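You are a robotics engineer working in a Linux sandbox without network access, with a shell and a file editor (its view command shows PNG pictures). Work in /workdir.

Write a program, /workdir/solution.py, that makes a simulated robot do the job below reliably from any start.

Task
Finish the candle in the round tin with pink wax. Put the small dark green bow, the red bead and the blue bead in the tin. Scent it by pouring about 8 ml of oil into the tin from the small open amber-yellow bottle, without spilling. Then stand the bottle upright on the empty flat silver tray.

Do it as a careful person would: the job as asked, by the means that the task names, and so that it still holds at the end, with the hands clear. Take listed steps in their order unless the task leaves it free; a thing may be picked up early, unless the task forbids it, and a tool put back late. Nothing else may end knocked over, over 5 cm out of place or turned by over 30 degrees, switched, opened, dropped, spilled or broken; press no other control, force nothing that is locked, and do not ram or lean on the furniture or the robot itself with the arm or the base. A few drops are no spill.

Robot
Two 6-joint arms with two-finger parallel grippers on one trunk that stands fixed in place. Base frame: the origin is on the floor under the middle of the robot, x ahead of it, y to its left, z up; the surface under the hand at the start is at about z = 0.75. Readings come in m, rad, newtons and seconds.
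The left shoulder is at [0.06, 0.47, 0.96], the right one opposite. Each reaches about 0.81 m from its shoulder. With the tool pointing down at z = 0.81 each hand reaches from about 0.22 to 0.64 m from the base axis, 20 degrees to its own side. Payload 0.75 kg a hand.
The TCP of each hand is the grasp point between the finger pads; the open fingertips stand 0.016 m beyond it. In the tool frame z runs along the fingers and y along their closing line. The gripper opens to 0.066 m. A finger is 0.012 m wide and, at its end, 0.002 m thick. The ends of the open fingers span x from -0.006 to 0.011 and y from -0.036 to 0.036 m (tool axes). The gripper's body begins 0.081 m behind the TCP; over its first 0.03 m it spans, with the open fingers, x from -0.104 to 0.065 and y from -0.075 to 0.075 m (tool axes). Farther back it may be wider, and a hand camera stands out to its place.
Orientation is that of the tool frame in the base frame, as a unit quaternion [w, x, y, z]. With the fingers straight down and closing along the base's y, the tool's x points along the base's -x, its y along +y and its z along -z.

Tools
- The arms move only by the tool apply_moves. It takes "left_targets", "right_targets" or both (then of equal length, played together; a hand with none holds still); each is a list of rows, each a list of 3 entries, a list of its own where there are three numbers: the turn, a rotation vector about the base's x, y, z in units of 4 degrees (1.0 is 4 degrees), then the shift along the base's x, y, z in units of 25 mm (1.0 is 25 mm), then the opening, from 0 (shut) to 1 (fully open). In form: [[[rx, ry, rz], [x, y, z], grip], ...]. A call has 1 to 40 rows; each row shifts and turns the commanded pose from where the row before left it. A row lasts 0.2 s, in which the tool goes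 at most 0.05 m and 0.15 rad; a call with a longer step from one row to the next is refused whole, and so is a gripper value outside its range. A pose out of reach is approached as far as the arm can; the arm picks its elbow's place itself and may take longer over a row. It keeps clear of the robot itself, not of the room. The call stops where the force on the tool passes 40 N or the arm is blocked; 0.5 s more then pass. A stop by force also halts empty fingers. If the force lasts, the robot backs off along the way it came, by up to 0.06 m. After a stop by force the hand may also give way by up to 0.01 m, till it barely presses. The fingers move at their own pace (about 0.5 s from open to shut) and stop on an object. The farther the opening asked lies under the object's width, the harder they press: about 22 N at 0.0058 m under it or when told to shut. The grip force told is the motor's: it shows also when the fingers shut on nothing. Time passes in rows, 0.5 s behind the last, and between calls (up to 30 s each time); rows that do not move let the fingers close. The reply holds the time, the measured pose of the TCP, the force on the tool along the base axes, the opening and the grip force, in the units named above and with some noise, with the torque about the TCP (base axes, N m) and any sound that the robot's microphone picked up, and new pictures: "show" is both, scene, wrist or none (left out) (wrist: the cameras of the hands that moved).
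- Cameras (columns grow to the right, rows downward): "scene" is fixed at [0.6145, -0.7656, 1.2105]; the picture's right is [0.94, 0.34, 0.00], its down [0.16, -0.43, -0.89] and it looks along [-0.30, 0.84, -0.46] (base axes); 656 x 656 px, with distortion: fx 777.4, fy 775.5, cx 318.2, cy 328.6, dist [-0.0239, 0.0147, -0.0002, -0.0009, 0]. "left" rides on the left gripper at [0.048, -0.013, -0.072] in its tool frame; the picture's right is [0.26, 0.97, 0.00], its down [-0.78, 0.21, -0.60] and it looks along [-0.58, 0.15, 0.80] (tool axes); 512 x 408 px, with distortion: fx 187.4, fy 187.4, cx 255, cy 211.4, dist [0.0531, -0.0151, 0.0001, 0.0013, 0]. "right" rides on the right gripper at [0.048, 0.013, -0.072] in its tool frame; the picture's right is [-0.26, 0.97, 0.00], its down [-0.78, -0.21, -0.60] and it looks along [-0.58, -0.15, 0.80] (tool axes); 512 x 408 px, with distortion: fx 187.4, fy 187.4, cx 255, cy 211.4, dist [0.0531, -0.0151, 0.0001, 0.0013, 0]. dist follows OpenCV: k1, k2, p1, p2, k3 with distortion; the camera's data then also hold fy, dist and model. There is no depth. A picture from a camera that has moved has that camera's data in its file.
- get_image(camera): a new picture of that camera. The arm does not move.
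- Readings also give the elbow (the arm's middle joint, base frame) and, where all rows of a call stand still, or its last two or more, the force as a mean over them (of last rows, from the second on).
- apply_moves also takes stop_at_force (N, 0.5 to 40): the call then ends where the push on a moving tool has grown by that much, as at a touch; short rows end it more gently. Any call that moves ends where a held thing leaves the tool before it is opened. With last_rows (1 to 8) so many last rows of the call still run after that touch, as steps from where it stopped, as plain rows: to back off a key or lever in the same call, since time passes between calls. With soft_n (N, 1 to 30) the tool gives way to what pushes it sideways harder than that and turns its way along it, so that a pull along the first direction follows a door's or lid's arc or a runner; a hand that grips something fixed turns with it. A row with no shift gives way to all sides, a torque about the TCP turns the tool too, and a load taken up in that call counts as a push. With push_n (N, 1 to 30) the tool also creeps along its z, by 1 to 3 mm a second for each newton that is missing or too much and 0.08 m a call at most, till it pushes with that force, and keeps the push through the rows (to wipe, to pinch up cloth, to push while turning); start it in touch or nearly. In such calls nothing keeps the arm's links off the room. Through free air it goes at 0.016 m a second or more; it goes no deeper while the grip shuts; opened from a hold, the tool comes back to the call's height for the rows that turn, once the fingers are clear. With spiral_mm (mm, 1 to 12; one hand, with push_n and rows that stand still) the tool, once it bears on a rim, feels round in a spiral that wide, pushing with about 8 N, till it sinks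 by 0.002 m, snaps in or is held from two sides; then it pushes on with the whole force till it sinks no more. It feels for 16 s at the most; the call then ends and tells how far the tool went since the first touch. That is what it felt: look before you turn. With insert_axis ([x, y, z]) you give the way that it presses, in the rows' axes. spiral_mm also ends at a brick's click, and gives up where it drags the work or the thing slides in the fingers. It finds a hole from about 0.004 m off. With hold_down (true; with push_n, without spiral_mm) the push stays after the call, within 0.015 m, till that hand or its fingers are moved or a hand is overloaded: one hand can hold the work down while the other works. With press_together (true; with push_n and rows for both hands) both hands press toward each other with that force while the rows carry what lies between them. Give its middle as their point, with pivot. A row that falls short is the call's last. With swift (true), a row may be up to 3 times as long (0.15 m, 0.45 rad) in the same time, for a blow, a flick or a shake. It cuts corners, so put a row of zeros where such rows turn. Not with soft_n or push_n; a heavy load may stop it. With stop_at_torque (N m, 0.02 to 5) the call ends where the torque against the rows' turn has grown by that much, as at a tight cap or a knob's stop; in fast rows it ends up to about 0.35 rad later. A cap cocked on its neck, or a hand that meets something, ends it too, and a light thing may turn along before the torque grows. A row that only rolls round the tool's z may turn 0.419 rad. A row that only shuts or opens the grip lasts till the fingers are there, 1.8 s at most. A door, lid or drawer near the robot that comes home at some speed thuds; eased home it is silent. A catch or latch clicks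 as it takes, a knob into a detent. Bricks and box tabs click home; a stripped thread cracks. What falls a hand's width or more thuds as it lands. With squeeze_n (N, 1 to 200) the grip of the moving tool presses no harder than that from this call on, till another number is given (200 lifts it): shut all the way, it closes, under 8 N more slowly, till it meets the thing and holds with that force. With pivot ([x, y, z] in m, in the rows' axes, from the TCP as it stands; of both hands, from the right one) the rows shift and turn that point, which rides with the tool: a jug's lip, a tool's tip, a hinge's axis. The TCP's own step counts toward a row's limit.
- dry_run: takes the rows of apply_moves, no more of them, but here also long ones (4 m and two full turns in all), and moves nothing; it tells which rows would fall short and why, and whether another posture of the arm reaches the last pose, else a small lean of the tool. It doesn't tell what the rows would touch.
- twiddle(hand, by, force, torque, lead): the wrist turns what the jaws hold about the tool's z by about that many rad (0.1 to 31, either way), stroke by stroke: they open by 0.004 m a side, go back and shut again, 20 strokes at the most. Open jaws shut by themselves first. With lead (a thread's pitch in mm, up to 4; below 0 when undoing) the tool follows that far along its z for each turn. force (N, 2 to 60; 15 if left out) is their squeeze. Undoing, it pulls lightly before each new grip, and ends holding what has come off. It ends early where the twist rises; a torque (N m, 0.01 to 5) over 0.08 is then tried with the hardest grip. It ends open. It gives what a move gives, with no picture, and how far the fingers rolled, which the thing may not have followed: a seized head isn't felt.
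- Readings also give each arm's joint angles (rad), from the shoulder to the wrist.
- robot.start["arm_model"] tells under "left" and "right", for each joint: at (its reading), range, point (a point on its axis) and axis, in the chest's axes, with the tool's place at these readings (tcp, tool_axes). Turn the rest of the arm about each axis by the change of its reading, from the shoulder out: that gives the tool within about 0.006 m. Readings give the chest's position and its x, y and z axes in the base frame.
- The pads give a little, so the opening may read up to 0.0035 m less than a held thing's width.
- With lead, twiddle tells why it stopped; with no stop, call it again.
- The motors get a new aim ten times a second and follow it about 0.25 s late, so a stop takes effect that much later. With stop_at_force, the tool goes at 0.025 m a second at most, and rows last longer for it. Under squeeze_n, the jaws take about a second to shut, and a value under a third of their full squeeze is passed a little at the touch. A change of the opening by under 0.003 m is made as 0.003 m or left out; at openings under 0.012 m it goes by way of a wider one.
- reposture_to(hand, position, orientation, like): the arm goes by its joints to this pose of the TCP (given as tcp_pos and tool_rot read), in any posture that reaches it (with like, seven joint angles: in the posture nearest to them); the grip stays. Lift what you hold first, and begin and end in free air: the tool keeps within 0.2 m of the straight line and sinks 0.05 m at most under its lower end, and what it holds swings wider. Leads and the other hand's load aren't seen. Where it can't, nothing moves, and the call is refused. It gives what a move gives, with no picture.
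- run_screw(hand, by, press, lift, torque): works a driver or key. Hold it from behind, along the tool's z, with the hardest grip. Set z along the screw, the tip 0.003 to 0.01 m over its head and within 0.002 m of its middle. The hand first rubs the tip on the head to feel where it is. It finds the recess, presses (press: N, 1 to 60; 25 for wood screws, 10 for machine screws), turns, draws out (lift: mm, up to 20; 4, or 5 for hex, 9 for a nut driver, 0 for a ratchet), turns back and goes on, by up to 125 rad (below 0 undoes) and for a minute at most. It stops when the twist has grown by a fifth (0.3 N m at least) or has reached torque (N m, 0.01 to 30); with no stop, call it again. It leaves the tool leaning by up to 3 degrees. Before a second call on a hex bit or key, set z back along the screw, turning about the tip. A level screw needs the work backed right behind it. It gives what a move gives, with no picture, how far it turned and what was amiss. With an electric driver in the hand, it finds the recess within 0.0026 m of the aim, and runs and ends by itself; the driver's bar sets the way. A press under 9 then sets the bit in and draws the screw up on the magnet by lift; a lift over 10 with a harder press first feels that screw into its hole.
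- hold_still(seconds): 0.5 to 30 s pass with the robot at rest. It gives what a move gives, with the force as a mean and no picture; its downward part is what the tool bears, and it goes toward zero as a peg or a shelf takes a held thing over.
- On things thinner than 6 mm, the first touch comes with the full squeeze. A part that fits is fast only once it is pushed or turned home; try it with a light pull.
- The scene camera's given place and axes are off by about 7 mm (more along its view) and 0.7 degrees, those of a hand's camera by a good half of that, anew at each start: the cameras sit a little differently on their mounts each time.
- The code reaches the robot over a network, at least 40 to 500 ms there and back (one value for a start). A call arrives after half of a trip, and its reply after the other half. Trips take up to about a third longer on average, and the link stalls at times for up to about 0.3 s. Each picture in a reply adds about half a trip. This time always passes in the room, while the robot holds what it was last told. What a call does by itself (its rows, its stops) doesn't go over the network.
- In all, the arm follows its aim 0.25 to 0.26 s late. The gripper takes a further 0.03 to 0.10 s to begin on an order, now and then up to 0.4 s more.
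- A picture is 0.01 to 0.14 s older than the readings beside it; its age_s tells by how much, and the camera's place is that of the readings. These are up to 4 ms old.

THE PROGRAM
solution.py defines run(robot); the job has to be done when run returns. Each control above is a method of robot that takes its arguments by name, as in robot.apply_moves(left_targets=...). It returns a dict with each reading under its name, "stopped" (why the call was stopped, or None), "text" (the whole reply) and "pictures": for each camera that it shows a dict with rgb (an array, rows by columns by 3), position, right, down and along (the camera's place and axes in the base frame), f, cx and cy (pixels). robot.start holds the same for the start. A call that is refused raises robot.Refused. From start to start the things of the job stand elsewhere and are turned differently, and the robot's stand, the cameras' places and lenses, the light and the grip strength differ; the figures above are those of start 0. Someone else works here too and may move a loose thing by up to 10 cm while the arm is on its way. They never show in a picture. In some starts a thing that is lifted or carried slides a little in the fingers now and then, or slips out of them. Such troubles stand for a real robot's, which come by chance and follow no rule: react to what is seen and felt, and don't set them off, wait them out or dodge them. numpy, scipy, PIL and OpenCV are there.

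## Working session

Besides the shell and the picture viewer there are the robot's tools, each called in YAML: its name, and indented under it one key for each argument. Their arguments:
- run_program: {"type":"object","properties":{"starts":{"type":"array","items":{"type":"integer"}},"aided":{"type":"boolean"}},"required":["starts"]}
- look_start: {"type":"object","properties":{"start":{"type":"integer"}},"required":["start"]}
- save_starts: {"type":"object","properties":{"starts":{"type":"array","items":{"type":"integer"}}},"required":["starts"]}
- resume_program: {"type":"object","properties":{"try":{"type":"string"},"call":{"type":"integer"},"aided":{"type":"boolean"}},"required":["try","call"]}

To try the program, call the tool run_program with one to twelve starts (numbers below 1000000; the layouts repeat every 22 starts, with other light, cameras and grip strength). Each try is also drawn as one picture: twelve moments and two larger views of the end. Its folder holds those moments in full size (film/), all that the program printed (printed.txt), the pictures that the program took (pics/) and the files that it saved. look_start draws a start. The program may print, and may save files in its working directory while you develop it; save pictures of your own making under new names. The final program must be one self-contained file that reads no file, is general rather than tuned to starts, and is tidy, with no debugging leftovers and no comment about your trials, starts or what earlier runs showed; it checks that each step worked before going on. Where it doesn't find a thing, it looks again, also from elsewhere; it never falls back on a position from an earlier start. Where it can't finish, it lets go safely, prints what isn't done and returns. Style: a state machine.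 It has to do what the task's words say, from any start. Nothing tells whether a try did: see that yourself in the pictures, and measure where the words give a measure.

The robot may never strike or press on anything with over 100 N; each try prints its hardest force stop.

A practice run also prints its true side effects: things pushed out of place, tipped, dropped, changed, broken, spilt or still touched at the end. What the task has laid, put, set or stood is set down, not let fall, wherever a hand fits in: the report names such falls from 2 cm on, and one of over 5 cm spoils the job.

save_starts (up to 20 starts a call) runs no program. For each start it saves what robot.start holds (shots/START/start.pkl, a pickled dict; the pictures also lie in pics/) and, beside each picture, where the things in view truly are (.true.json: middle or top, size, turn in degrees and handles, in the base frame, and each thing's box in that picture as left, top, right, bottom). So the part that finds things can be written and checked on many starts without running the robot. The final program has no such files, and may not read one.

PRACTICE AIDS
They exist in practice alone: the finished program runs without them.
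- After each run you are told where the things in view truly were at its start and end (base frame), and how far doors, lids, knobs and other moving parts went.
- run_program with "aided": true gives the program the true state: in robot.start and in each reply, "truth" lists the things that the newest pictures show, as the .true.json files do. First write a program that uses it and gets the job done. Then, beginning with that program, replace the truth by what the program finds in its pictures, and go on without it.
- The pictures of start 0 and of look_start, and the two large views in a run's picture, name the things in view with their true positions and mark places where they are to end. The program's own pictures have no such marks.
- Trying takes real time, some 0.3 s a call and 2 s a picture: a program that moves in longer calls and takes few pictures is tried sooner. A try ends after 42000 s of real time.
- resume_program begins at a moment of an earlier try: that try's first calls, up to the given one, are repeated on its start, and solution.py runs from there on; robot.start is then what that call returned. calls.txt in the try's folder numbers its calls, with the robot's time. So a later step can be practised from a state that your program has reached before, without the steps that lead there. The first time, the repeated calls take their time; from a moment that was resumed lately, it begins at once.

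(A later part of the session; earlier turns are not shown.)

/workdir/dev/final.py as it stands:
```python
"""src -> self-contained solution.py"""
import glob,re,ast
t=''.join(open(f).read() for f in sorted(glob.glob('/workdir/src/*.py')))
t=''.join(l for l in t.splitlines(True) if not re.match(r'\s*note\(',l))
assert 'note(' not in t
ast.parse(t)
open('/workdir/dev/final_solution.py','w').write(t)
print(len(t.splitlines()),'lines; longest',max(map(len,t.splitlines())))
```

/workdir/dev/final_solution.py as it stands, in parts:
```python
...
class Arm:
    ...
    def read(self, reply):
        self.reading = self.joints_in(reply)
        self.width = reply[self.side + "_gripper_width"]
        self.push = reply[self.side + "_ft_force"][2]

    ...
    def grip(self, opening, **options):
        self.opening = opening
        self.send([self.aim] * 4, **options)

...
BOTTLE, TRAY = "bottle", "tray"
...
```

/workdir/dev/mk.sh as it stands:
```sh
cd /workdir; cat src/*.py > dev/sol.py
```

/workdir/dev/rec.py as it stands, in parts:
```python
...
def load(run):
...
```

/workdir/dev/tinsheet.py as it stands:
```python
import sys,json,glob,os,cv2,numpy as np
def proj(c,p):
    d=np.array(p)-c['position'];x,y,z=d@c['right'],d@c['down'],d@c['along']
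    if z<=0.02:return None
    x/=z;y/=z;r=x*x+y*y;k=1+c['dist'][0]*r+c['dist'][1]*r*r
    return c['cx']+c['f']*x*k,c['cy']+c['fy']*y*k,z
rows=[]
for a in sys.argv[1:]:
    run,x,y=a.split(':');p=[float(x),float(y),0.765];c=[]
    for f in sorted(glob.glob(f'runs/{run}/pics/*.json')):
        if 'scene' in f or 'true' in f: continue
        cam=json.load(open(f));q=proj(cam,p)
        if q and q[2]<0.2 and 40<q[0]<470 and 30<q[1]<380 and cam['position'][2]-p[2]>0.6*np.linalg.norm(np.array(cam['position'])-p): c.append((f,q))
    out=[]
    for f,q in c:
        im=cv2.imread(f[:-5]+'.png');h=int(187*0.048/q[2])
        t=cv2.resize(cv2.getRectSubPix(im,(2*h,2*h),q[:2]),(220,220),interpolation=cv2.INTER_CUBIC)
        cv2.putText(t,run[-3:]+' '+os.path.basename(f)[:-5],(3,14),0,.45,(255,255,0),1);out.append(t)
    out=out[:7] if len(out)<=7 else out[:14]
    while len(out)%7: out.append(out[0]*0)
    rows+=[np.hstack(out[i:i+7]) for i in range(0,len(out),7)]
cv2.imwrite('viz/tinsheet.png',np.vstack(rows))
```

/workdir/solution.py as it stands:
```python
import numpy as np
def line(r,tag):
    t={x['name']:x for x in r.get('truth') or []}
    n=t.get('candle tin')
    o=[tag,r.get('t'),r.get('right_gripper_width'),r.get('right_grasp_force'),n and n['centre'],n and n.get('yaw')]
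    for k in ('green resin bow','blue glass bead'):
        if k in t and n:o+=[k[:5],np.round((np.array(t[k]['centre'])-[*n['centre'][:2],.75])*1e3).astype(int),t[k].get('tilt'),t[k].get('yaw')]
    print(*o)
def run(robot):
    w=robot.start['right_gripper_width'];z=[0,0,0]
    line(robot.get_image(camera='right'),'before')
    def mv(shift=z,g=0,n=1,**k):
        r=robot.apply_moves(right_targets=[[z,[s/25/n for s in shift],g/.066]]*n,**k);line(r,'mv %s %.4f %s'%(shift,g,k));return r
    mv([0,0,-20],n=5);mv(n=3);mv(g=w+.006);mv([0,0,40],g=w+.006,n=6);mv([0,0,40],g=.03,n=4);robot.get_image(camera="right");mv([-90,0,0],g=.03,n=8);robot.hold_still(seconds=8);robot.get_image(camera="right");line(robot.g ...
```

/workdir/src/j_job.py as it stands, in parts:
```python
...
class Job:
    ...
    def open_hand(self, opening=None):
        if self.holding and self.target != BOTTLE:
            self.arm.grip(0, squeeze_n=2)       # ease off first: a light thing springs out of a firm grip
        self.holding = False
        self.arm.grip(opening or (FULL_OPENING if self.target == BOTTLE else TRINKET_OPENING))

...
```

```bash
cd /workdir && ls -d runs/02[2-7]* runs/03[0-7]* | tr '\n' ' '; echo; A=""; for s in 78 81 82 83 87 89; do l=$((s%22)); p=$(python3 -c "
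import json
t={t['name']:t for t in json.load(open('shots/$l/pics/000_scene.true.json'))['things']}['candle tin']['centre'];print('%s:%s'%(t[0],t[1]))"); A="$A 021_start$s:$p"; done; echo $A; sed -e "s/out=out\[:7\] if len(out)<=7 else out\[:14\]/out=out[:7]/" -e "s/if 'scene' in f or 'true' in f: continue/if 'scene' in f or 'true' in f or int(os.path.basename(f)[:3])<62: continue/" dev/tinsheet.py > dev/tinsheet2.py; python3 dev/tinsheet2.py $A
```

```text
runs/022_start78 runs/022_start83 runs/023_start78 runs/024_start78 runs/025_start82 runs/025_start89 runs/026_start78 runs/027_start78 runs/030_start110 runs/031_start110 runs/032_start101 runs/032_start103 runs/032_start110 runs/032_start111 runs/032_start112 runs/032_start113 runs/032_start114 runs/032_start97 runs/033_start114 runs/034_start114 runs/035_start114 runs/036_start114 runs/037_start114 
021_start78:0.574:-0.16 021_start81:0.492:-0.105 021_start82:0.422:-0.105 021_start83:0.587:-0.189 021_start87:0.496:-0.1 021_start89:0.439:-0.115
```

View /workdir/viz/tinsheet.png

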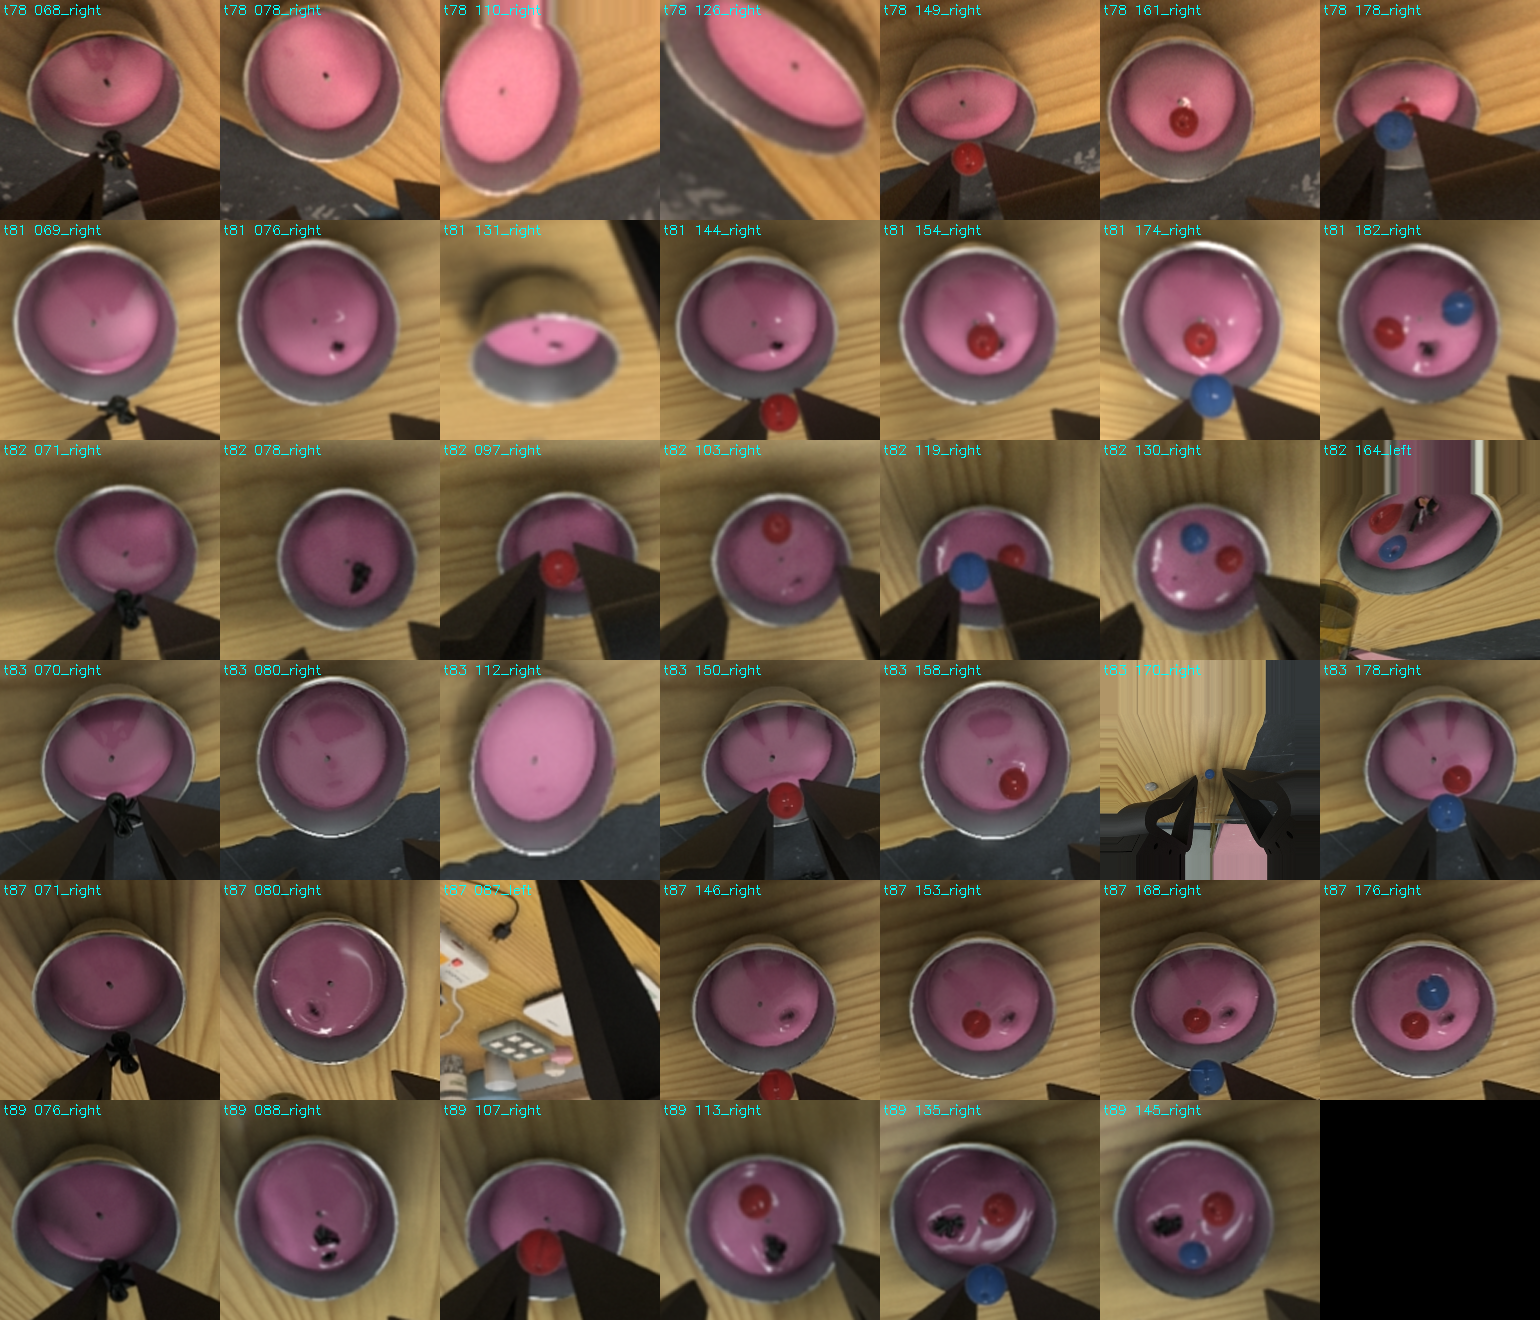

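```bash
cd /workdir && for r in 023_start78 024_start78 026_start78 027_start78 030_start110 031_start110 033_start114 034_start114 035_start114 036_start114 037_start114; do echo "== $r"; head -7 runs/$r/printed.txt | cut -c1-190; done; cd dev; python3 - <<'E'
import pickle,numpy as np
d=[o for o in pickle.load(open('relall.pkl','rb')) if o['name']!='green bow']
z=np.array([o['z'] for o in d]).round();print(dict(zip(*np.unique(z.astype(int),return_counts=True))))
E
```

```text
== 023_start78
{'t': 120.0, 'right_tcp_pos': [0.5766, -0.1526, 0.7821], 'right_tool_rot': [0.19, -0.497, 0.836, 0.134], 'right_ft_force': [3.1, 1.5, 5.4], 'right_ft_torque': [-0.18, 0.32, 0.19], 'right_gri
right {'name': 'green resin bow', 'centre': [0.579, -0.151, 0.769], 'size': [0.02, 0.012, 0.005], 'yaw': 61.0, 'tilt': 20, 'foot_top_z': [0.763, 0.775]}
right {'name': 'candle tin', 'centre': [0.574, -0.16, 0.763], 'size': [0.058, 0.056, 0.026], 'yaw': -108.0, 'tilt': 0, 'foot_top_z': [0.75, 0.776]}
right {'name': 'steel melting pot', 'centre': [0.669, 0.029, 0.85], 'size': [0.148, 0.287, 0.06], 'yaw': -97.0, 'tilt': 0, 'foot_top_z': [0.82, 0.88], 'handles': [[0.579, 0.04, 0.875]]}
scene {'name': 'green resin bow', 'centre': [0.579, -0.151, 0.769], 'size': [0.02, 0.012, 0.005], 'yaw': 61.0, 'tilt': 20, 'foot_top_z': [0.763, 0.774]}
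scene {'name': 'candle tin', 'centre': [0.574, -0.16, 0.763], 'size': [0.058, 0.056, 0.026], 'yaw': -108.0, 'tilt': 0, 'foot_top_z': [0.75, 0.776]}
scene {'name': 'steel melting pot', 'centre': [0.669, 0.029, 0.85], 'size': [0.148, 0.287, 0.06], 'yaw': -97.0, 'tilt': 0, 'foot_top_z': [0.82, 0.88], 'handles': [[0.579, 0.04, 0.875]]}
== 024_start78
{'t': 121.8, 'right_tcp_pos': [0.5766, -0.1531, 0.7803], 'right_tool_rot': [0.192, -0.494, 0.837, 0.136], 'right_ft_force': [-5.2, -1.8, 3.3], 'right_mean force': [1.28, 1.15, 3.92], 'right_
right {'name': 'green resin bow', 'centre': [0.744, -0.06, 0.752], 'size': [0.02, 0.012, 0.005], 'yaw': -10.0, 'tilt': 180, 'foot_top_z': [0.75, 0.755]}
right {'name': 'candle tin', 'centre': [0.574, -0.16, 0.763], 'size': [0.058, 0.056, 0.026], 'yaw': -108.0, 'tilt': 0, 'foot_top_z': [0.75, 0.776]}
right {'name': 'steel melting pot', 'centre': [0.669, 0.029, 0.85], 'size': [0.148, 0.287, 0.06], 'yaw': -97.0, 'tilt': 0, 'foot_top_z': [0.82, 0.88], 'handles': [[0.579, 0.04, 0.875]]}
scene {'name': 'candle tin', 'centre': [0.574, -0.16, 0.763], 'size': [0.058, 0.056, 0.026], 'yaw': -108.0, 'tilt': 0, 'foot_top_z': [0.75, 0.776]}
scene {'name': 'steel melting pot', 'centre': [0.669, 0.029, 0.85], 'size': [0.148, 0.287, 0.06], 'yaw': -97.0, 'tilt': 0, 'foot_top_z': [0.82, 0.88], 'handles': [[0.579, 0.04, 0.875]]}
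== 026_start78
Traceback (most recent call last):
  File "solution.py", line 5, in run
    show('start',robot.get_image(camera='right'))
== 027_start78
start None None [([0.579, -0.151, 0.769], 20, 61.0)]
wait 0.0118 [0.5764, -0.153, 0.7815] [([0.579, -0.151, 0.768], 20, 61.0)]
open 0.0187 [0.5764, -0.153, 0.7808] [([0.579, -0.15, 0.76], 21, 59.0)]
== 030_start110
[{'name': 'green resin bow', 'centre': [0.531, -0.201, 0.757], 'size': [0.02, 0.012, 0.005], 'yaw': -31.0, 'tilt': 2, 'foot_top_z': [0.754, 0.759]}, {'name': 'candle tin', 'centre': [0.536, 
[0.077, -0.546, 0.834, 0.01]
before 145.3 [ 541.  -180.5  782.7] 0.0125 [('green res', [531.0, -201.0, 757.0], 2), ('candle ti', [536.0, -194.0, 763.0], 0), ('red glass', [540.0, -188.0, 774.0], 11)]
open 146.4 [ 540.8 -179.9  782.4] 0.0185 [('green res', [531.0, -201.0, 757.0], 0), ('candle ti', [536.0, -194.0, 763.0], 0), ('red glass', [543.0, -184.0, 761.0], 27)]
wait 147.4 [ 540.7 -179.8  782.2] 0.0185 [('green res', [532.0, -201.0, 756.0], 0), ('candle ti', [536.0, -194.0, 763.0], 0), ('red glass', [543.0, -185.0, 761.0], 32)]
wait 148.3 [ 540.6 -179.8  782.1] 0.0185 [('green res', [532.0, -201.0, 756.0], 0), ('candle ti', [536.0, -194.0, 763.0], 0), ('red glass', [542.0, -186.0, 761.0], 33)]
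wait 149.3 [ 540.5 -179.7  781.9] 0.0185 [('green res', [532.0, -201.0, 756.0], 0), ('candle ti', [536.0, -194.0, 763.0], 0), ('red glass', [542.0, -186.0, 761.0], 33)]
== 031_start110
t: 145.9
left_tcp_pos: [0.2938, 0.4522, 1.004]
left_tool_rot: [0.018, -0.001, 1.0, 0.0]
left_ft_force: [-0.2, 0.6, -0.4]
left_mean force: [0.58, 0.05, -0.11]
left_ft_torque: [0.01, -0.02, -0.01]
left_gripper_width: 0.066
== 033_start114
open 116.2 0.0177 [] []
== 034_start114
open 116.2 0.0177 [('green res', [735.0, -81.0, 752.0], 180)] []
== 035_start114
open 116.2 0.0177 [('green res', [597.0, 32.0, 756.0], 90)] []
== 036_start114
ease 115.8 0.0117 13.6 [('green res', [550.0, -57.0, 770.0], 20)] []
open 117.3 0.0177 0.0 [('green res', [550.0, -57.0, 757.0], 1)] []
== 037_start114
open 118.2 0.0177 0.1 [('green res', [550.0, -57.0, 757.0], 1)] []
{np.int64(21): np.int64(2), np.int64(22): np.int64(3), np.int64(23): np.int64(7), np.int64(24): np.int64(9), np.int64(25): np.int64(15), np.int64(26): np.int64(25), np.int64(27): np.int64(18), np.int64(28): np.int64(27), np.int64(29): np.int64(17), np.int64(30): np.int64(5), np.int64(31): np.int64(1)}
```

```bash
cd /workdir && python3 - <<'E'
p='src/j_job.py';s=open(p).read()
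old='''        if self.holding and self.target != BOTTLE:
            self.arm.grip(0, squeeze_n=2)       # ease off first: a light thing springs out of a firm grip
'''
assert s.count(old)==1
open(p,'w').write(s.replace(old,''))
E
cd dev && sh mk.sh && python3 final.py && cp final_solution.py ../solution.py && cp final_solution.py cand_067.py && cd .. && diff solution.py dev/cand_054.py; cmp solution.py dev/cand_041.py && echo "same as cand_041"; python3 -m py_compile solution.py
```

```text
1514 lines; longest 139
1240a1241,1242
>         if self.holding and self.target != BOTTLE:
>             self.arm.grip(0, squeeze_n=2)       # ease off first: a light thing springs out of a firm grip
same as cand_041
```

run_program:
  starts: [155,156,157,158,159,160,161,162,163,164,165,166]

```text
start 155: the program ran to its end; ended at 355 s after 197 calls; force stops 0; side effects: none; picture: runs/067_start155/film.png
truly, at the start (base frame, m): green resin bow middle [0.308, -0.226, 0.752], turned -97.0 degrees; candle tin middle [0.439, -0.115, 0.763], turned -49.0 degrees; red glass bead middle [0.271, -0.083, 0.757], turned -59.0 degrees; blue glass bead middle [0.535, -0.297, 0.757], turned -37.0 degrees; yellow fragrance oil bottle middle [0.479, -0.001, 0.783], turned -95.0 degrees; cooling tray middle [0.344, 0.247, 0.756], turned 39.0 degrees; yellow fragrance oil bottle cap middle [0.36, -0.04, 0.757], turned -90.0 degrees; white glass bead middle [0.48, -0.26, 0.757], turned -90.0 degrees; hot plate dial middle [0.625, 0.029, 0.778], turned to 0.0 degrees (shut 0.0, open 243.0); steel stirring spoon middle [0.678, 0.061, 0.858], turned 28.0 degrees; tweezers leaf middle [0.655, -0.35, 0.755], turned to -0.0 degrees (shut 6.0, open 0.0); steel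 tweezers middle [0.668, -0.358, 0.754], turned 1.0 degrees; steel melting pot middle [0.669, 0.079, 0.85], turned -97.0 degrees; hot plate middle [0.71, 0.066, 0.785], turned -91.0 degrees; blue socket button middle [0.676, 0.292, 0.781], slid to -0.0 (shut 0.0, open 0.003)
truly, at the end (base frame, m): candle tin middle [0.439, -0.115, 0.763], turned -48.0 degrees; red glass bead middle [0.454, -0.117, 0.761], turned -35.0 degrees; blue glass bead middle [0.441, -0.109, 0.761], turned -124.0 degrees; yellow fragrance oil bottle middle [0.344, 0.254, 0.787], turned 1.0 degrees; cooling tray middle [0.344, 0.247, 0.756], turned 39.0 degrees; white glass bead middle [0.48, -0.26, 0.757], turned -90.0 degrees; glue gun plug middle [0.613, 0.532, 0.757], turned -70.0 degrees; steel tweezers middle [0.668, -0.358, 0.754], turned 1.0 degrees; green socket button middle [0.685, 0.404, 0.781], slid to -0.0 (shut 0.0, open 0.003); glue gun cord middle [0.676, 0.423, 0.763]
truly, parts that move: hot plate dial turns from 0 (shut) to 243 (open) degrees: 0 at the start, 0 to 0 on the way, 0 at the end; tweezers leaf turns from 6 (shut) to 0 (open) degrees: -0 at the start, -0 to -0 on the way, -0 at the end; blue socket button slides from 0 (shut) to 3 (open) mm: -0 at the start, -0 to -0 on the way, -0 at the end; yellow socket button slides from 0 (shut) to 3 (open) mm: -0 at the start, -0 to -0 on the way, -0 at the end; green socket button slides from 0 (shut) to 3 (open) mm: -0 at the start, -0 to -0 on the way, -0 at the end; red socket button slides from 0 (shut) to 3 (open) mm: -0 at the start, -0 to -0 on the way, -0 at the end
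8.2 ml of 8 ml of oil are poured

start 156: the program ran to its end; ended at 305 s after 183 calls; force stops 0; side effects: none; picture: runs/067_start156/film.png
truly, at the start (base frame, m): green resin bow middle [0.415, -0.301, 0.752], turned 45.0 degrees; candle tin middle [0.548, -0.047, 0.763], turned 115.0 degrees; red glass bead middle [0.336, -0.193, 0.757], turned 175.0 degrees; blue glass bead middle [0.415, -0.23, 0.757], turned -61.0 degrees; yellow fragrance oil bottle middle [0.482, 0.035, 0.783], turned 92.0 degrees; cooling tray middle [0.411, 0.208, 0.756], turned 174.0 degrees; white glass bead middle [0.48, -0.26, 0.757], turned -90.0 degrees; yellow fragrance oil bottle cap middle [0.36, -0.04, 0.757], turned -90.0 degrees; tweezers leaf middle [0.655, -0.349, 0.755], turned to -0.0 degrees (shut 6.0, open 0.0); steel tweezers middle [0.668, -0.358, 0.754], turned 1.0 degrees; hot plate dial middle [0.625, 0.029, 0.778], turned to 0.0 degrees (shut 0.0, open 243.0); steel stirring spoon middle [0.678, 0.061, 0.858], turned 28.0 degrees; steel melting pot middle [0.669, 0.079, 0.85], turned -97.0 degrees
truly, at the end (base frame, m): candle tin middle [0.548, -0.047, 0.763], turned 115.0 degrees; red glass bead middle [0.535, -0.046, 0.761], turned 141.0 degrees; blue glass bead middle [0.553, -0.033, 0.761], turned -29.0 degrees; yellow fragrance oil bottle middle [0.379, 0.146, 0.787], turned 101.0 degrees; cooling tray middle [0.411, 0.208, 0.756], turned 175.0 degrees; white glass bead middle [0.48, -0.26, 0.757], turned -90.0 degrees; steel tweezers middle [0.668, -0.358, 0.754], turned 1.0 degrees
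truly, parts that move: tweezers leaf turns from 6 (shut) to 0 (open) degrees: -0 at the start, -0 to -0 on the way, -0 at the end; hot plate dial turns from 0 (shut) to 243 (open) degrees: 0 at the start, 0 to 0 on the way, 0 at the end; blue socket button slides from 0 (shut) to 3 (open) mm: -0 at the start, -0 to -0 on the way, -0 at the end; yellow socket button slides from 0 (shut) to 3 (open) mm: -0 at the start, -0 to -0 on the way, -0 at the end; green socket button slides from 0 (shut) to 3 (open) mm: -0 at the start, -0 to -0 on the way, -0 at the end
7.3 ml of 8 ml of oil are poured

start 157: the program ran to its end; ended at 346 s after 223 calls; force stops 0; side effects: none; picture: runs/067_start157/film.png
truly, at the start (base frame, m): green resin bow middle [0.568, -0.156, 0.752], turned 160.0 degrees; candle tin middle [0.452, -0.055, 0.763], turned 167.0 degrees; red glass bead middle [0.285, -0.091, 0.757], turned 46.0 degrees; blue glass bead middle [0.606, -0.232, 0.757], turned 146.0 degrees; yellow fragrance oil bottle middle [0.569, 0.026, 0.783], turned -3.0 degrees; cooling tray middle [0.408, 0.227, 0.756], turned 154.0 degrees; yellow fragrance oil bottle cap middle [0.36, -0.04, 0.757], turned -90.0 degrees; hot plate dial middle [0.625, 0.029, 0.778], turned to 0.0 degrees (shut 0.0, open 243.0); steel stirring spoon middle [0.678, 0.061, 0.858], turned 28.0 degrees; steel melting pot middle [0.669, 0.079, 0.85], turned -97.0 degrees; hot plate middle [0.71, 0.066, 0.785], turned -91.0 degrees; blue socket button middle [0.676, 0.292, 0.781], slid to -0.0 (shut 0.0, open 0.003); hot plate plug middle [0.712, 0.27, 0.791], turned -95.0 degrees
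truly, at the end (base frame, m): candle tin middle [0.454, -0.046, 0.763], turned 176.0 degrees; red glass bead middle [0.461, -0.036, 0.761], turned 102.0 degrees; blue glass bead middle [0.441, -0.047, 0.761], turned 86.0 degrees; yellow fragrance oil bottle middle [0.406, 0.23, 0.787], turned 45.0 degrees; cooling tray middle [0.408, 0.227, 0.756], turned 154.0 degrees; white glass bead middle [0.48, -0.26, 0.757], turned -90.0 degrees; glue gun plug middle [0.613, 0.533, 0.757], turned -70.0 degrees; steel tweezers middle [0.668, -0.358, 0.754], turned 1.0 degrees; tweezers leaf middle [0.655, -0.349, 0.755], turned to -0.0 degrees (shut 6.0, open 0.0)
truly, parts that move: hot plate dial turns from 0 (shut) to 243 (open) degrees: 0 at the start, 0 to 0 on the way, 0 at the end; blue socket button slides from 0 (shut) to 3 (open) mm: -0 at the start, -0 to -0 on the way, -0 at the end; tweezers leaf turns from 6 (shut) to 0 (open) degrees: -0 at the start, -0 to -0 on the way, -0 at the end; yellow socket button slides from 0 (shut) to 3 (open) mm: -0 at the start, -0 to -0 on the way, -0 at the end; green socket button slides from 0 (shut) to 3 (open) mm: -0 at the start, -0 to -0 on the way, -0 at the end
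7.6 ml of 8 ml of oil are poured

start 158: the program ran to its end; ended at 281 s after 179 calls; force stops 0; side effects: none; picture: runs/067_start158/film.png
truly, at the start (base frame, m): green resin bow middle [0.447, -0.082, 0.752], turned 16.0 degrees; candle tin middle [0.546, -0.047, 0.763], turned 22.0 degrees; red glass bead middle [0.305, -0.153, 0.757], turned -64.0 degrees; blue glass bead middle [0.455, -0.299, 0.757], turned -159.0 degrees; yellow fragrance oil bottle middle [0.568, 0.037, 0.783], turned 78.0 degrees; cooling tray middle [0.298, 0.219, 0.756], turned 6.0 degrees; yellow fragrance oil bottle cap middle [0.36, -0.04, 0.757], turned -90.0 degrees; white glass bead middle [0.48, -0.26, 0.757], turned -90.0 degrees; hot plate dial middle [0.625, 0.029, 0.778], turned to 0.0 degrees (shut 0.0, open 243.0); steel stirring spoon middle [0.678, 0.061, 0.858], turned 28.0 degrees; steel melting pot middle [0.669, 0.079, 0.85], turned -97.0 degrees; blue socket button middle [0.676, 0.292, 0.781], slid to -0.0 (shut 0.0, open 0.003); hot plate middle [0.71, 0.066, 0.785], turned -91.0 degrees
truly, at the end (base frame, m): green resin bow middle [0.553, -0.058, 0.756], turned 30.0 degrees; candle tin middle [0.546, -0.047, 0.763], turned 23.0 degrees; red glass bead middle [0.545, -0.039, 0.761], turned -74.0 degrees; blue glass bead middle [0.535, -0.05, 0.761], turned -134.0 degrees; yellow fragrance oil bottle middle [0.3, 0.182, 0.787], turned 137.0 degrees; cooling tray middle [0.298, 0.219, 0.756], turned 6.0 degrees; white glass bead middle [0.48, -0.26, 0.757], turned -90.0 degrees; steel tweezers middle [0.668, -0.358, 0.754], turned 1.0 degrees; tweezers leaf middle [0.655, -0.349, 0.755], turned to -0.0 degrees (shut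 6.0, open 0.0)
truly, parts that move: hot plate dial turns from 0 (shut) to 243 (open) degrees: 0 at the start, 0 to 0 on the way, 0 at the end; blue socket button slides from 0 (shut) to 3 (open) mm: -0 at the start, -0 to -0 on the way, -0 at the end; tweezers leaf turns from 6 (shut) to 0 (open) degrees: -0 at the start, -0 to -0 on the way, -0 at the end; green socket button slides from 0 (shut) to 3 (open) mm: -0 at the start, -0 to -0 on the way, -0 at the end; yellow socket button slides from 0 (shut) to 3 (open) mm: -0 at the start, -0 to -0 on the way, -0 at the end; red socket button slides from 0 (shut) to 3 (open) mm: -0 at the start, -0 to -0 on the way, -0 at the end; pink table drawer slides from 0 (shut) to 210 (open) mm: 0 at the start, 0 to 0 on the way, 0 at the end
7.3 ml of 8 ml of oil are poured

start 159: the program ran to its end; ended at 310 s after 195 calls; force stops 0; side effects: none; picture: runs/067_start159/film.png
truly, at the start (base frame, m): green resin bow middle [0.361, -0.268, 0.752], turned 87.0 degrees; candle tin middle [0.556, -0.106, 0.763], turned -174.0 degrees; red glass bead middle [0.356, -0.132, 0.757], turned 132.0 degrees; blue glass bead middle [0.493, -0.222, 0.757], turned 57.0 degrees; yellow fragrance oil bottle middle [0.572, -0.011, 0.783], turned 4.0 degrees; cooling tray middle [0.349, 0.225, 0.756], turned -46.0 degrees; yellow fragrance oil bottle cap middle [0.36, -0.09, 0.757], turned -90.0 degrees; hot plate dial middle [0.625, -0.021, 0.778], turned to 0.0 degrees (shut 0.0, open 243.0); steel stirring spoon middle [0.678, 0.011, 0.858], turned 28.0 degrees; white glass bead middle [0.48, -0.31, 0.757], turned -90.0 degrees; steel melting pot middle [0.669, 0.029, 0.85], turned -97.0 degrees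; blue socket button middle [0.676, 0.242, 0.781], slid to -0.0 (shut 0.0, open 0.003); hot plate middle [0.71, 0.016, 0.785], turned -91.0 degrees; hot plate plug middle [0.712, 0.22, 0.791], turned -95.0 degrees; yellow socket button middle [0.681, 0.299, 0.781], slid to -0.0 (shut 0.0, open 0.003)
truly, at the end (base frame, m): green resin bow middle [0.548, -0.098, 0.756], turned 52.0 degrees; candle tin middle [0.555, -0.106, 0.763], turned -174.0 degrees; red glass bead middle [0.565, -0.106, 0.761], turned 40.0 degrees; blue glass bead middle [0.549, -0.116, 0.761], turned 137.0 degrees; yellow fragrance oil bottle middle [0.302, 0.178, 0.787], turned 68.0 degrees; cooling tray middle [0.349, 0.225, 0.756], turned -46.0 degrees; white glass bead middle [0.48, -0.31, 0.757], turned -90.0 degrees; steel tweezers middle [0.668, -0.408, 0.754], turned 1.0 degrees; tweezers leaf middle [0.655, -0.4, 0.755], turned to -0.0 degrees (shut 6.0, open 0.0); yellow fragrance oil bottle cap middle [0.36, -0.09, 0.757], turned -90.0 degrees
truly, parts that move: hot plate dial turns from 0 (shut) to 243 (open) degrees: 0 at the start, 0 to 0 on the way, 0 at the end; blue socket button slides from 0 (shut) to 3 (open) mm: -0 at the start, -0 to -0 on the way, -0 at the end; yellow socket button slides from 0 (shut) to 3 (open) mm: -0 at the start, -0 to -0 on the way, -0 at the end; tweezers leaf turns from 6 (shut) to 0 (open) degrees: -0 at the start, -0 to -0 on the way, -0 at the end; green socket button slides from 0 (shut) to 3 (open) mm: -0 at the start, -0 to -0 on the way, -0 at the end; red socket button slides from 0 (shut) to 3 (open) mm: -0 at the start, -0 to -0 on the way, -0 at the end; kitchen scale tare button slides from 0 (shut) to 2 (open) mm: -0 at the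 start, -0 to -0 on the way, -0 at the end
7.7 ml of 8 ml of oil are poured

start 160: the program ran to its end; ended at 397 s after 237 calls; force stops 0; side effects: none; picture: runs/067_start160/film.png
truly, at the start (base frame, m): green resin bow middle [0.411, -0.176, 0.752], turned -172.0 degrees; candle tin middle [0.365, -0.1, 0.763], turned -33.0 degrees; red glass bead middle [0.254, -0.218, 0.757], turned -68.0 degrees; blue glass bead middle [0.525, -0.046, 0.757], turned -84.0 degrees; yellow fragrance oil bottle middle [0.383, 0.077, 0.783], turned -18.0 degrees; cooling tray middle [0.358, 0.286, 0.756], turned -3.0 degrees; yellow fragrance oil bottle cap middle [0.31, 0.01, 0.757], turned -90.0 degrees; hot plate dial middle [0.575, 0.079, 0.778], turned to 0.0 degrees (shut 0.0, open 243.0); steel stirring spoon middle [0.628, 0.111, 0.858], turned 28.0 degrees; steel melting pot middle [0.619, 0.129, 0.85], turned -97.0 degrees; white glass bead middle [0.43, -0.21, 0.757], turned -90.0 degrees; hot plate middle [0.66, 0.116, 0.785], turned -91.0 degrees; blue socket button middle [0.626, 0.342, 0.781], slid to -0.0 (shut 0.0, open 0.003); hot plate plug middle [0.662, 0.32, 0.791], turned -95.0 degrees
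truly, at the end (base frame, m): candle tin middle [0.368, -0.094, 0.763], turned -16.0 degrees; red glass bead middle [0.375, -0.088, 0.761], turned -27.0 degrees; blue glass bead middle [0.359, -0.084, 0.761], turned 27.0 degrees; yellow fragrance oil bottle middle [0.36, 0.29, 0.787], turned 86.0 degrees; cooling tray middle [0.358, 0.286, 0.756], turned -3.0 degrees; white glass bead middle [0.43, -0.21, 0.757], turned -90.0 degrees; glue gun plug middle [0.563, 0.582, 0.757], turned -70.0 degrees; yellow socket button middle [0.631, 0.399, 0.781], slid to -0.0 (shut 0.0, open 0.003); green socket button middle [0.635, 0.454, 0.781], slid to -0.0 (shut 0.0, open 0.003); glue gun cord middle [0.626, 0.473, 0.763]; blue socket button middle [0.626, 0.342, 0.781], slid to -0.0 (shut 0.0, open 0.003); red socket button middle [0.64, 0.511, 0.781], slid to -0.0 (shut 0.0, open 0.003); power strip middle [0.654, 0.458, 0.765], turned -95.0 degrees; orange socket button middle [0.644, 0.567, 0.781], slid to -0.0 (shut 0.0, open 0.003); hot plate plug middle [0.662, 0.32, 0.791], turned -95.0 degrees
truly, parts that move: hot plate dial turns from 0 (shut) to 243 (open) degrees: 0 at the start, 0 to 0 on the way, 0 at the end; blue socket button slides from 0 (shut) to 3 (open) mm: -0 at the start, -0 to -0 on the way, -0 at the end; tweezers leaf turns from 6 (shut) to 0 (open) degrees: -0 at the start, -0 to -0 on the way, -0 at the end; red socket button slides from 0 (shut) to 3 (open) mm: -0 at the start, -0 to -0 on the way, -0 at the end; yellow socket button slides from 0 (shut) to 3 (open) mm: -0 at the start, -0 to -0 on the way, -0 at the end; green socket button slides from 0 (shut) to 3 (open) mm: -0 at the start, -0 to -0 on the way, -0 at the end; pink table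 drawer slides from 0 (shut) to 210 (open) mm: 0 at the start, 0 to 0 on the way, 0 at the end; orange socket button slides from 0 (shut) to 3 (open) mm: -0 at the start, -0 to -0 on the way, -0 at the end
nip: the green bow has moved
7.3 ml of 8 ml of oil are poured

start 161: the program ran to its end; ended at 262 s after 174 calls; force stops 0; side effects: none; picture: runs/067_start161/film.png
truly, at the start (base frame, m): green resin bow middle [0.323, -0.055, 0.752], turned 102.0 degrees; candle tin middle [0.554, -0.046, 0.763], turned 68.0 degrees; red glass bead middle [0.411, -0.157, 0.757], turned -43.0 degrees; blue glass bead middle [0.445, 0.011, 0.757], turned 65.0 degrees; yellow fragrance oil bottle middle [0.525, 0.106, 0.783], turned 127.0 degrees; cooling tray middle [0.474, 0.25, 0.756], turned -70.0 degrees; yellow fragrance oil bottle cap middle [0.36, 0.01, 0.757], turned -90.0 degrees; white glass bead middle [0.48, -0.21, 0.757], turned -90.0 degrees; hot plate dial middle [0.625, 0.079, 0.778], turned to 0.0 degrees (shut 0.0, open 243.0); steel stirring spoon middle [0.678, 0.111, 0.858], turned 28.0 degrees; steel melting pot middle [0.669, 0.129, 0.85], turned -97.0 degrees; tweezers leaf middle [0.655, -0.3, 0.755], turned to -0.0 degrees (shut 6.0, open 0.0); steel tweezers middle [0.668, -0.308, 0.754], turned 1.0 degrees
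truly, at the end (base frame, m): candle tin middle [0.554, -0.046, 0.763], turned 70.0 degrees; red glass bead middle [0.562, -0.054, 0.761], turned -6.0 degrees; blue glass bead middle [0.566, -0.04, 0.761], turned 6.0 degrees; yellow fragrance oil bottle middle [0.477, 0.253, 0.787], turned 155.0 degrees; cooling tray middle [0.474, 0.25, 0.756], turned -70.0 degrees; white glass bead middle [0.48, -0.21, 0.757], turned -90.0 degrees; glue gun plug middle [0.613, 0.582, 0.757], turned -70.0 degrees; yellow socket button middle [0.681, 0.399, 0.781], slid to -0.0 (shut 0.0, open 0.003); green socket button middle [0.685, 0.454, 0.781], slid to -0.0 (shut 0.0, open 0.003); glue gun cord middle [0.676, 0.473, 0.763]
truly, parts that move: hot plate dial turns from 0 (shut) to 243 (open) degrees: 0 at the start, 0 to 0 on the way, 0 at the end; tweezers leaf turns from 6 (shut) to 0 (open) degrees: -0 at the start, -0 to -0 on the way, -0 at the end; blue socket button slides from 0 (shut) to 3 (open) mm: -0 at the start, -0 to -0 on the way, -0 at the end; yellow socket button slides from 0 (shut) to 3 (open) mm: -0 at the start, -0 to -0 on the way, -0 at the end; green socket button slides from 0 (shut) to 3 (open) mm: -0 at the start, -0 to -0 on the way, -0 at the end
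7.7 ml of 8 ml of oil are poured

start 162: the program ran to its end; ended at 376 s after 224 calls; force stops 0; side effects: none; picture: runs/067_start162/film.png
truly, at the start (base frame, m): green resin bow middle [0.416, -0.36, 0.752], turned -37.0 degrees; candle tin middle [0.57, -0.192, 0.763], turned 94.0 degrees; red glass bead middle [0.301, -0.215, 0.757], turned -70.0 degrees; blue glass bead middle [0.64, -0.288, 0.757], turned 55.0 degrees; yellow fragrance oil bottle middle [0.547, -0.096, 0.783], turned -110.0 degrees; cooling tray middle [0.485, 0.159, 0.756], turned -165.0 degrees; yellow fragrance oil bottle cap middle [0.36, -0.09, 0.757], turned -90.0 degrees; white glass bead middle [0.48, -0.31, 0.757], turned -90.0 degrees; hot plate dial middle [0.625, -0.021, 0.778], turned to 0.0 degrees (shut 0.0, open 243.0); steel stirring spoon middle [0.678, 0.011, 0.858], turned 28.0 degrees; steel melting pot middle [0.669, 0.029, 0.85], turned -97.0 degrees; hot plate middle [0.71, 0.016, 0.785], turned -91.0 degrees; blue socket button middle [0.676, 0.242, 0.781], slid to -0.0 (shut 0.0, open 0.003)
truly, at the end (base frame, m): green resin bow middle [0.564, -0.18, 0.756], turned -105.0 degrees; candle tin middle [0.571, -0.19, 0.763], turned 90.0 degrees; red glass bead middle [0.576, -0.198, 0.761], turned -131.0 degrees; blue glass bead middle [0.579, -0.18, 0.761], turned 86.0 degrees; yellow fragrance oil bottle middle [0.482, 0.089, 0.787], turned -90.0 degrees; cooling tray middle [0.485, 0.159, 0.756], turned -165.0 degrees; white glass bead middle [0.48, -0.31, 0.757], turned -90.0 degrees; glue gun plug middle [0.613, 0.483, 0.757], turned -70.0 degrees; kitchen scale tare button middle [0.539, 0.725, 0.769], slid to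 -0.0 (shut 0.0, open 0.002); steel tweezers middle [0.668, -0.408, 0.754], turned 1.0 degrees; tweezers leaf middle [0.655, -0.399, 0.755], turned to -0.0 degrees (shut 6.0, open 0.0); yellow fragrance oil bottle cap middle [0.36, -0.09, 0.757], turned -90.0 degrees
truly, parts that move: hot plate dial turns from 0 (shut) to 243 (open) degrees: 0 at the start, 0 to 0 on the way, 0 at the end; blue socket button slides from 0 (shut) to 3 (open) mm: -0 at the start, -0 to -0 on the way, -0 at the end; tweezers leaf turns from 6 (shut) to 0 (open) degrees: -0 at the start, -0 to -0 on the way, -0 at the end; yellow socket button slides from 0 (shut) to 3 (open) mm: -0 at the start, -0 to -0 on the way, -0 at the end; green socket button slides from 0 (shut) to 3 (open) mm: -0 at the start, -0 to -0 on the way, -0 at the end; red socket button slides from 0 (shut) to 3 (open) mm: -0 at the start, -0 to -0 on the way, -0 at the end; kitchen scale tare button slides from 0 (shut) to 2 (open) mm: -0 at the start, -0 to -0 on the way, -0 at the end
nip: the green bow has moved
7.5 ml of 8 ml of oil are poured

start 163: the program ran to its end; ended at 296 s after 167 calls; force stops 0; side effects: none; picture: runs/067_start163/film.png
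truly, at the start (base frame, m): green resin bow middle [0.346, -0.144, 0.752], turned -133.0 degrees; candle tin middle [0.435, -0.156, 0.763], turned 81.0 degrees; red glass bead middle [0.417, -0.263, 0.757], turned -67.0 degrees; blue glass bead middle [0.543, -0.155, 0.757], turned 23.0 degrees; yellow fragrance oil bottle middle [0.416, -0.076, 0.783], turned 57.0 degrees; cooling tray middle [0.468, 0.117, 0.756], turned 152.0 degrees; white glass bead middle [0.48, -0.31, 0.757], turned -90.0 degrees; yellow fragrance oil bottle cap middle [0.36, -0.09, 0.757], turned -90.0 degrees; tweezers leaf middle [0.655, -0.399, 0.755], turned to -0.0 degrees (shut 6.0, open 0.0); hot plate dial middle [0.625, -0.021, 0.778], turned to 0.0 degrees (shut 0.0, open 243.0); steel tweezers middle [0.668, -0.408, 0.754], turned 1.0 degrees
truly, at the end (base frame, m): green resin bow middle [0.423, -0.154, 0.756], turned -119.0 degrees; candle tin middle [0.435, -0.156, 0.763], turned 82.0 degrees; red glass bead middle [0.446, -0.159, 0.761], turned -92.0 degrees; blue glass bead middle [0.438, -0.147, 0.761], turned 69.0 degrees; yellow fragrance oil bottle middle [0.447, 0.076, 0.787], turned 107.0 degrees; cooling tray middle [0.468, 0.117, 0.756], turned 152.0 degrees; white glass bead middle [0.48, -0.31, 0.757], turned -90.0 degrees; steel tweezers middle [0.668, -0.408, 0.754], turned 1.0 degrees; yellow fragrance oil bottle cap middle [0.36, -0.09, 0.757], turned -90.0 degrees; tweezers leaf middle [0.655, -0.399, 0.755], turned to -0.0 degrees (shut 6.0, open 0.0)
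truly, parts that move: tweezers leaf turns from 6 (shut) to 0 (open) degrees: -0 at the start, -0 to -0 on the way, -0 at the end; hot plate dial turns from 0 (shut) to 243 (open) degrees: 0 at the start, 0 to 0 on the way, 0 at the end; blue socket button slides from 0 (shut) to 3 (open) mm: -0 at the start, -0 to -0 on the way, -0 at the end; yellow socket button slides from 0 (shut) to 3 (open) mm: -0 at the start, -0 to -0 on the way, -0 at the end; green socket button slides from 0 (shut) to 3 (open) mm: -0 at the start, -0 to -0 on the way, -0 at the end; red socket button slides from 0 (shut) to 3 (open) mm: -0 at the start, -0 to -0 on the way, -0 at the end; kitchen scale tare button slides from 0 (shut) to 2 (open) mm: -0 at the start, -0 to -0 on the way, -0 at the end
7.4 ml of 8 ml of oil are poured

start 164: the program ran to its end; ended at 284 s after 179 calls; force stops 0; side effects: none; picture: runs/067_start164/film.png
truly, at the start (base frame, m): green resin bow middle [0.502, -0.058, 0.752], turned -20.0 degrees; candle tin middle [0.395, -0.064, 0.763], turned 143.0 degrees; red glass bead middle [0.263, -0.097, 0.757], turned -137.0 degrees; blue glass bead middle [0.554, -0.204, 0.757], turned 3.0 degrees; yellow fragrance oil bottle middle [0.451, 0.098, 0.783], turned -108.0 degrees; cooling tray middle [0.425, 0.275, 0.756], turned -82.0 degrees; yellow fragrance oil bottle cap middle [0.31, 0.01, 0.757], turned -90.0 degrees; white glass bead middle [0.43, -0.21, 0.757], turned -90.0 degrees; steel stirring spoon middle [0.628, 0.111, 0.858], turned 28.0 degrees; hot plate dial middle [0.575, 0.079, 0.778], turned to 0.0 degrees (shut 0.0, open 243.0); steel melting pot middle [0.619, 0.129, 0.85], turned -97.0 degrees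; hot plate middle [0.66, 0.116, 0.785], turned -91.0 degrees; blue socket button middle [0.626, 0.342, 0.781], slid to -0.0 (shut 0.0, open 0.003); hot plate plug middle [0.662, 0.32, 0.791], turned -95.0 degrees
truly, at the end (base frame, m): candle tin middle [0.396, -0.063, 0.763], turned 144.0 degrees; red glass bead middle [0.39, -0.054, 0.761], turned -176.0 degrees; blue glass bead middle [0.408, -0.056, 0.761], turned 0.0 degrees; yellow fragrance oil bottle middle [0.423, 0.274, 0.787], turned -69.0 degrees; cooling tray middle [0.425, 0.275, 0.756], turned -82.0 degrees; white glass bead middle [0.43, -0.21, 0.757], turned -90.0 degrees; glue gun plug middle [0.563, 0.582, 0.757], turned -70.0 degrees; yellow socket button middle [0.631, 0.399, 0.781], slid to -0.0 (shut 0.0, open 0.003); green socket button middle [0.635, 0.454, 0.781], slid to -0.0 (shut 0.0, open 0.003); glue gun cord middle [0.626, 0.473, 0.763]; blue socket button middle [0.626, 0.342, 0.781], slid to -0.0 (shut 0.0, open 0.003); red socket button middle [0.64, 0.511, 0.781], slid to -0.0 (shut 0.0, open 0.003); steel tweezers middle [0.618, -0.308, 0.754], turned 1.0 degrees; tweezers leaf middle [0.605, -0.3, 0.755], turned to -0.0 degrees (shut 6.0, open 0.0); orange socket button middle [0.644, 0.567, 0.781], slid to -0.0 (shut 0.0, open 0.003); power strip middle [0.654, 0.458, 0.765], turned -95.0 degrees
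truly, parts that move: hot plate dial turns from 0 (shut) to 243 (open) degrees: 0 at the start, 0 to 0 on the way, 0 at the end; blue socket button slides from 0 (shut) to 3 (open) mm: -0 at the start, -0 to -0 on the way, -0 at the end; tweezers leaf turns from 6 (shut) to 0 (open) degrees: -0 at the start, -0 to -0 on the way, -0 at the end; yellow socket button slides from 0 (shut) to 3 (open) mm: -0 at the start, -0 to -0 on the way, -0 at the end; green socket button slides from 0 (shut) to 3 (open) mm: -0 at the start, -0 to -0 on the way, -0 at the end; red socket button slides from 0 (shut) to 3 (open) mm: -0 at the start, -0 to -0 on the way, -0 at the end; orange socket button slides from 0 (shut) to 3 (open) mm: -0 at the start, -0 to -0 on the way, -0 at the end
8.2 ml of 8 ml of oil are poured

start 165: the program ran to its end; ended at 301 s after 194 calls; force stops 0; side effects: none; picture: runs/067_start165/film.png
truly, at the start (base frame, m): green resin bow middle [0.339, -0.075, 0.752], turned -179.0 degrees; candle tin middle [0.568, -0.003, 0.763], turned -45.0 degrees; red glass bead middle [0.269, -0.066, 0.757], turned 44.0 degrees; blue glass bead middle [0.384, -0.174, 0.757], turned -80.0 degrees; yellow fragrance oil bottle middle [0.461, 0.138, 0.783], turned 101.0 degrees; cooling tray middle [0.356, 0.327, 0.756], turned -129.0 degrees; white glass bead middle [0.48, -0.21, 0.757], turned -90.0 degrees; yellow fragrance oil bottle cap middle [0.36, 0.01, 0.757], turned -90.0 degrees; tweezers leaf middle [0.655, -0.299, 0.755], turned to -0.0 degrees (shut 6.0, open 0.0); steel tweezers middle [0.668, -0.308, 0.754], turned 1.0 degrees; steel stirring spoon middle [0.678, 0.111, 0.858], turned 28.0 degrees; hot plate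 dial middle [0.625, 0.079, 0.778], turned to 0.0 degrees (shut 0.0, open 243.0); steel melting pot middle [0.669, 0.129, 0.85], turned -97.0 degrees; blue socket button middle [0.676, 0.342, 0.781], slid to -0.0 (shut 0.0, open 0.003)
truly, at the end (base frame, m): candle tin middle [0.566, -0.004, 0.763], turned -45.0 degrees; red glass bead middle [0.555, -0.007, 0.761], turned 81.0 degrees; blue glass bead middle [0.559, 0.006, 0.761], turned -89.0 degrees; yellow fragrance oil bottle middle [0.374, 0.313, 0.787], turned 130.0 degrees; cooling tray middle [0.356, 0.327, 0.756], turned -129.0 degrees; white glass bead middle [0.48, -0.21, 0.757], turned -90.0 degrees; glue gun plug middle [0.613, 0.583, 0.757], turned -70.0 degrees; green socket button middle [0.685, 0.454, 0.781], slid to -0.0 (shut 0.0, open 0.003); glue gun cord middle [0.676, 0.473, 0.763]
truly, parts that move: tweezers leaf turns from 6 (shut) to 0 (open) degrees: -0 at the start, -0 to -0 on the way, -0 at the end; hot plate dial turns from 0 (shut) to 243 (open) degrees: 0 at the start, 0 to 0 on the way, 0 at the end; blue socket button slides from 0 (shut) to 3 (open) mm: -0 at the start, -0 to -0 on the way, -0 at the end; yellow socket button slides from 0 (shut) to 3 (open) mm: -0 at the start, -0 to -0 on the way, -0 at the end; green socket button slides from 0 (shut) to 3 (open) mm: -0 at the start, -0 to -0 on the way, -0 at the end
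7.4 ml of 8 ml of oil are poured

start 166: the program ran to its end; ended at 372 s after 195 calls; force stops 0; side effects: none; picture: runs/067_start166/film.png
truly, at the start (base frame, m): green resin bow middle [0.509, -0.351, 0.752], turned 69.0 degrees; candle tin middle [0.574, -0.16, 0.763], turned -108.0 degrees; red glass bead middle [0.272, -0.158, 0.757], turned -11.0 degrees; blue glass bead middle [0.409, -0.151, 0.757], turned 113.0 degrees; yellow fragrance oil bottle middle [0.564, -0.011, 0.783], turned -120.0 degrees; cooling tray middle [0.476, 0.197, 0.756], turned 98.0 degrees; yellow fragrance oil bottle cap middle [0.36, -0.09, 0.757], turned -90.0 degrees; white glass bead middle [0.48, -0.31, 0.757], turned -90.0 degrees
truly, at the end (base frame, m): candle tin middle [0.573, -0.158, 0.763], turned -107.0 degrees; red glass bead middle [0.585, -0.156, 0.761], turned -47.0 degrees; blue glass bead middle [0.574, -0.171, 0.761], turned 125.0 degrees; yellow fragrance oil bottle middle [0.411, 0.166, 0.787], turned -95.0 degrees; cooling tray middle [0.476, 0.197, 0.756], turned 98.0 degrees; white glass bead middle [0.48, -0.31, 0.757], turned -90.0 degrees; yellow fragrance oil bottle cap middle [0.36, -0.09, 0.757], turned -90.0 degrees; steel tweezers middle [0.668, -0.408, 0.754], turned 1.0 degrees; tweezers leaf middle [0.655, -0.399, 0.755], turned to -0.0 degrees (shut 6.0, open 0.0)
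truly, parts that move: tweezers leaf turns from 6 (shut) to 0 (open) degrees: -0 at the start, -0 to -0 on the way, -0 at the end; hot plate dial turns from 0 (shut) to 243 (open) degrees: 0 at the start, 0 to 0 on the way, 0 at the end; blue socket button slides from 0 (shut) to 3 (open) mm: -0 at the start, -0 to -0 on the way, -0 at the end; yellow socket button slides from 0 (shut) to 3 (open) mm: -0 at the start, -0 to -0 on the way, -0 at the end; green socket button slides from 0 (shut) to 3 (open) mm: -0 at the start, -0 to -0 on the way, -0 at the end; red socket button slides from 0 (shut) to 3 (open) mm: -0 at the start, -0 to -0 on the way, -0 at the end; kitchen scale tare button slides from 0 (shut) to 2 (open) mm: -0 at the start, -0 to -0 on the way, -0 at the end; pink table drawer slides from 0 (shut) to 210 (open) mm: 0 at the start, 0 to 0 on the way, 0 at the end
pour: the tin is not seen
7.8 ml of 8 ml of oil are poured
```

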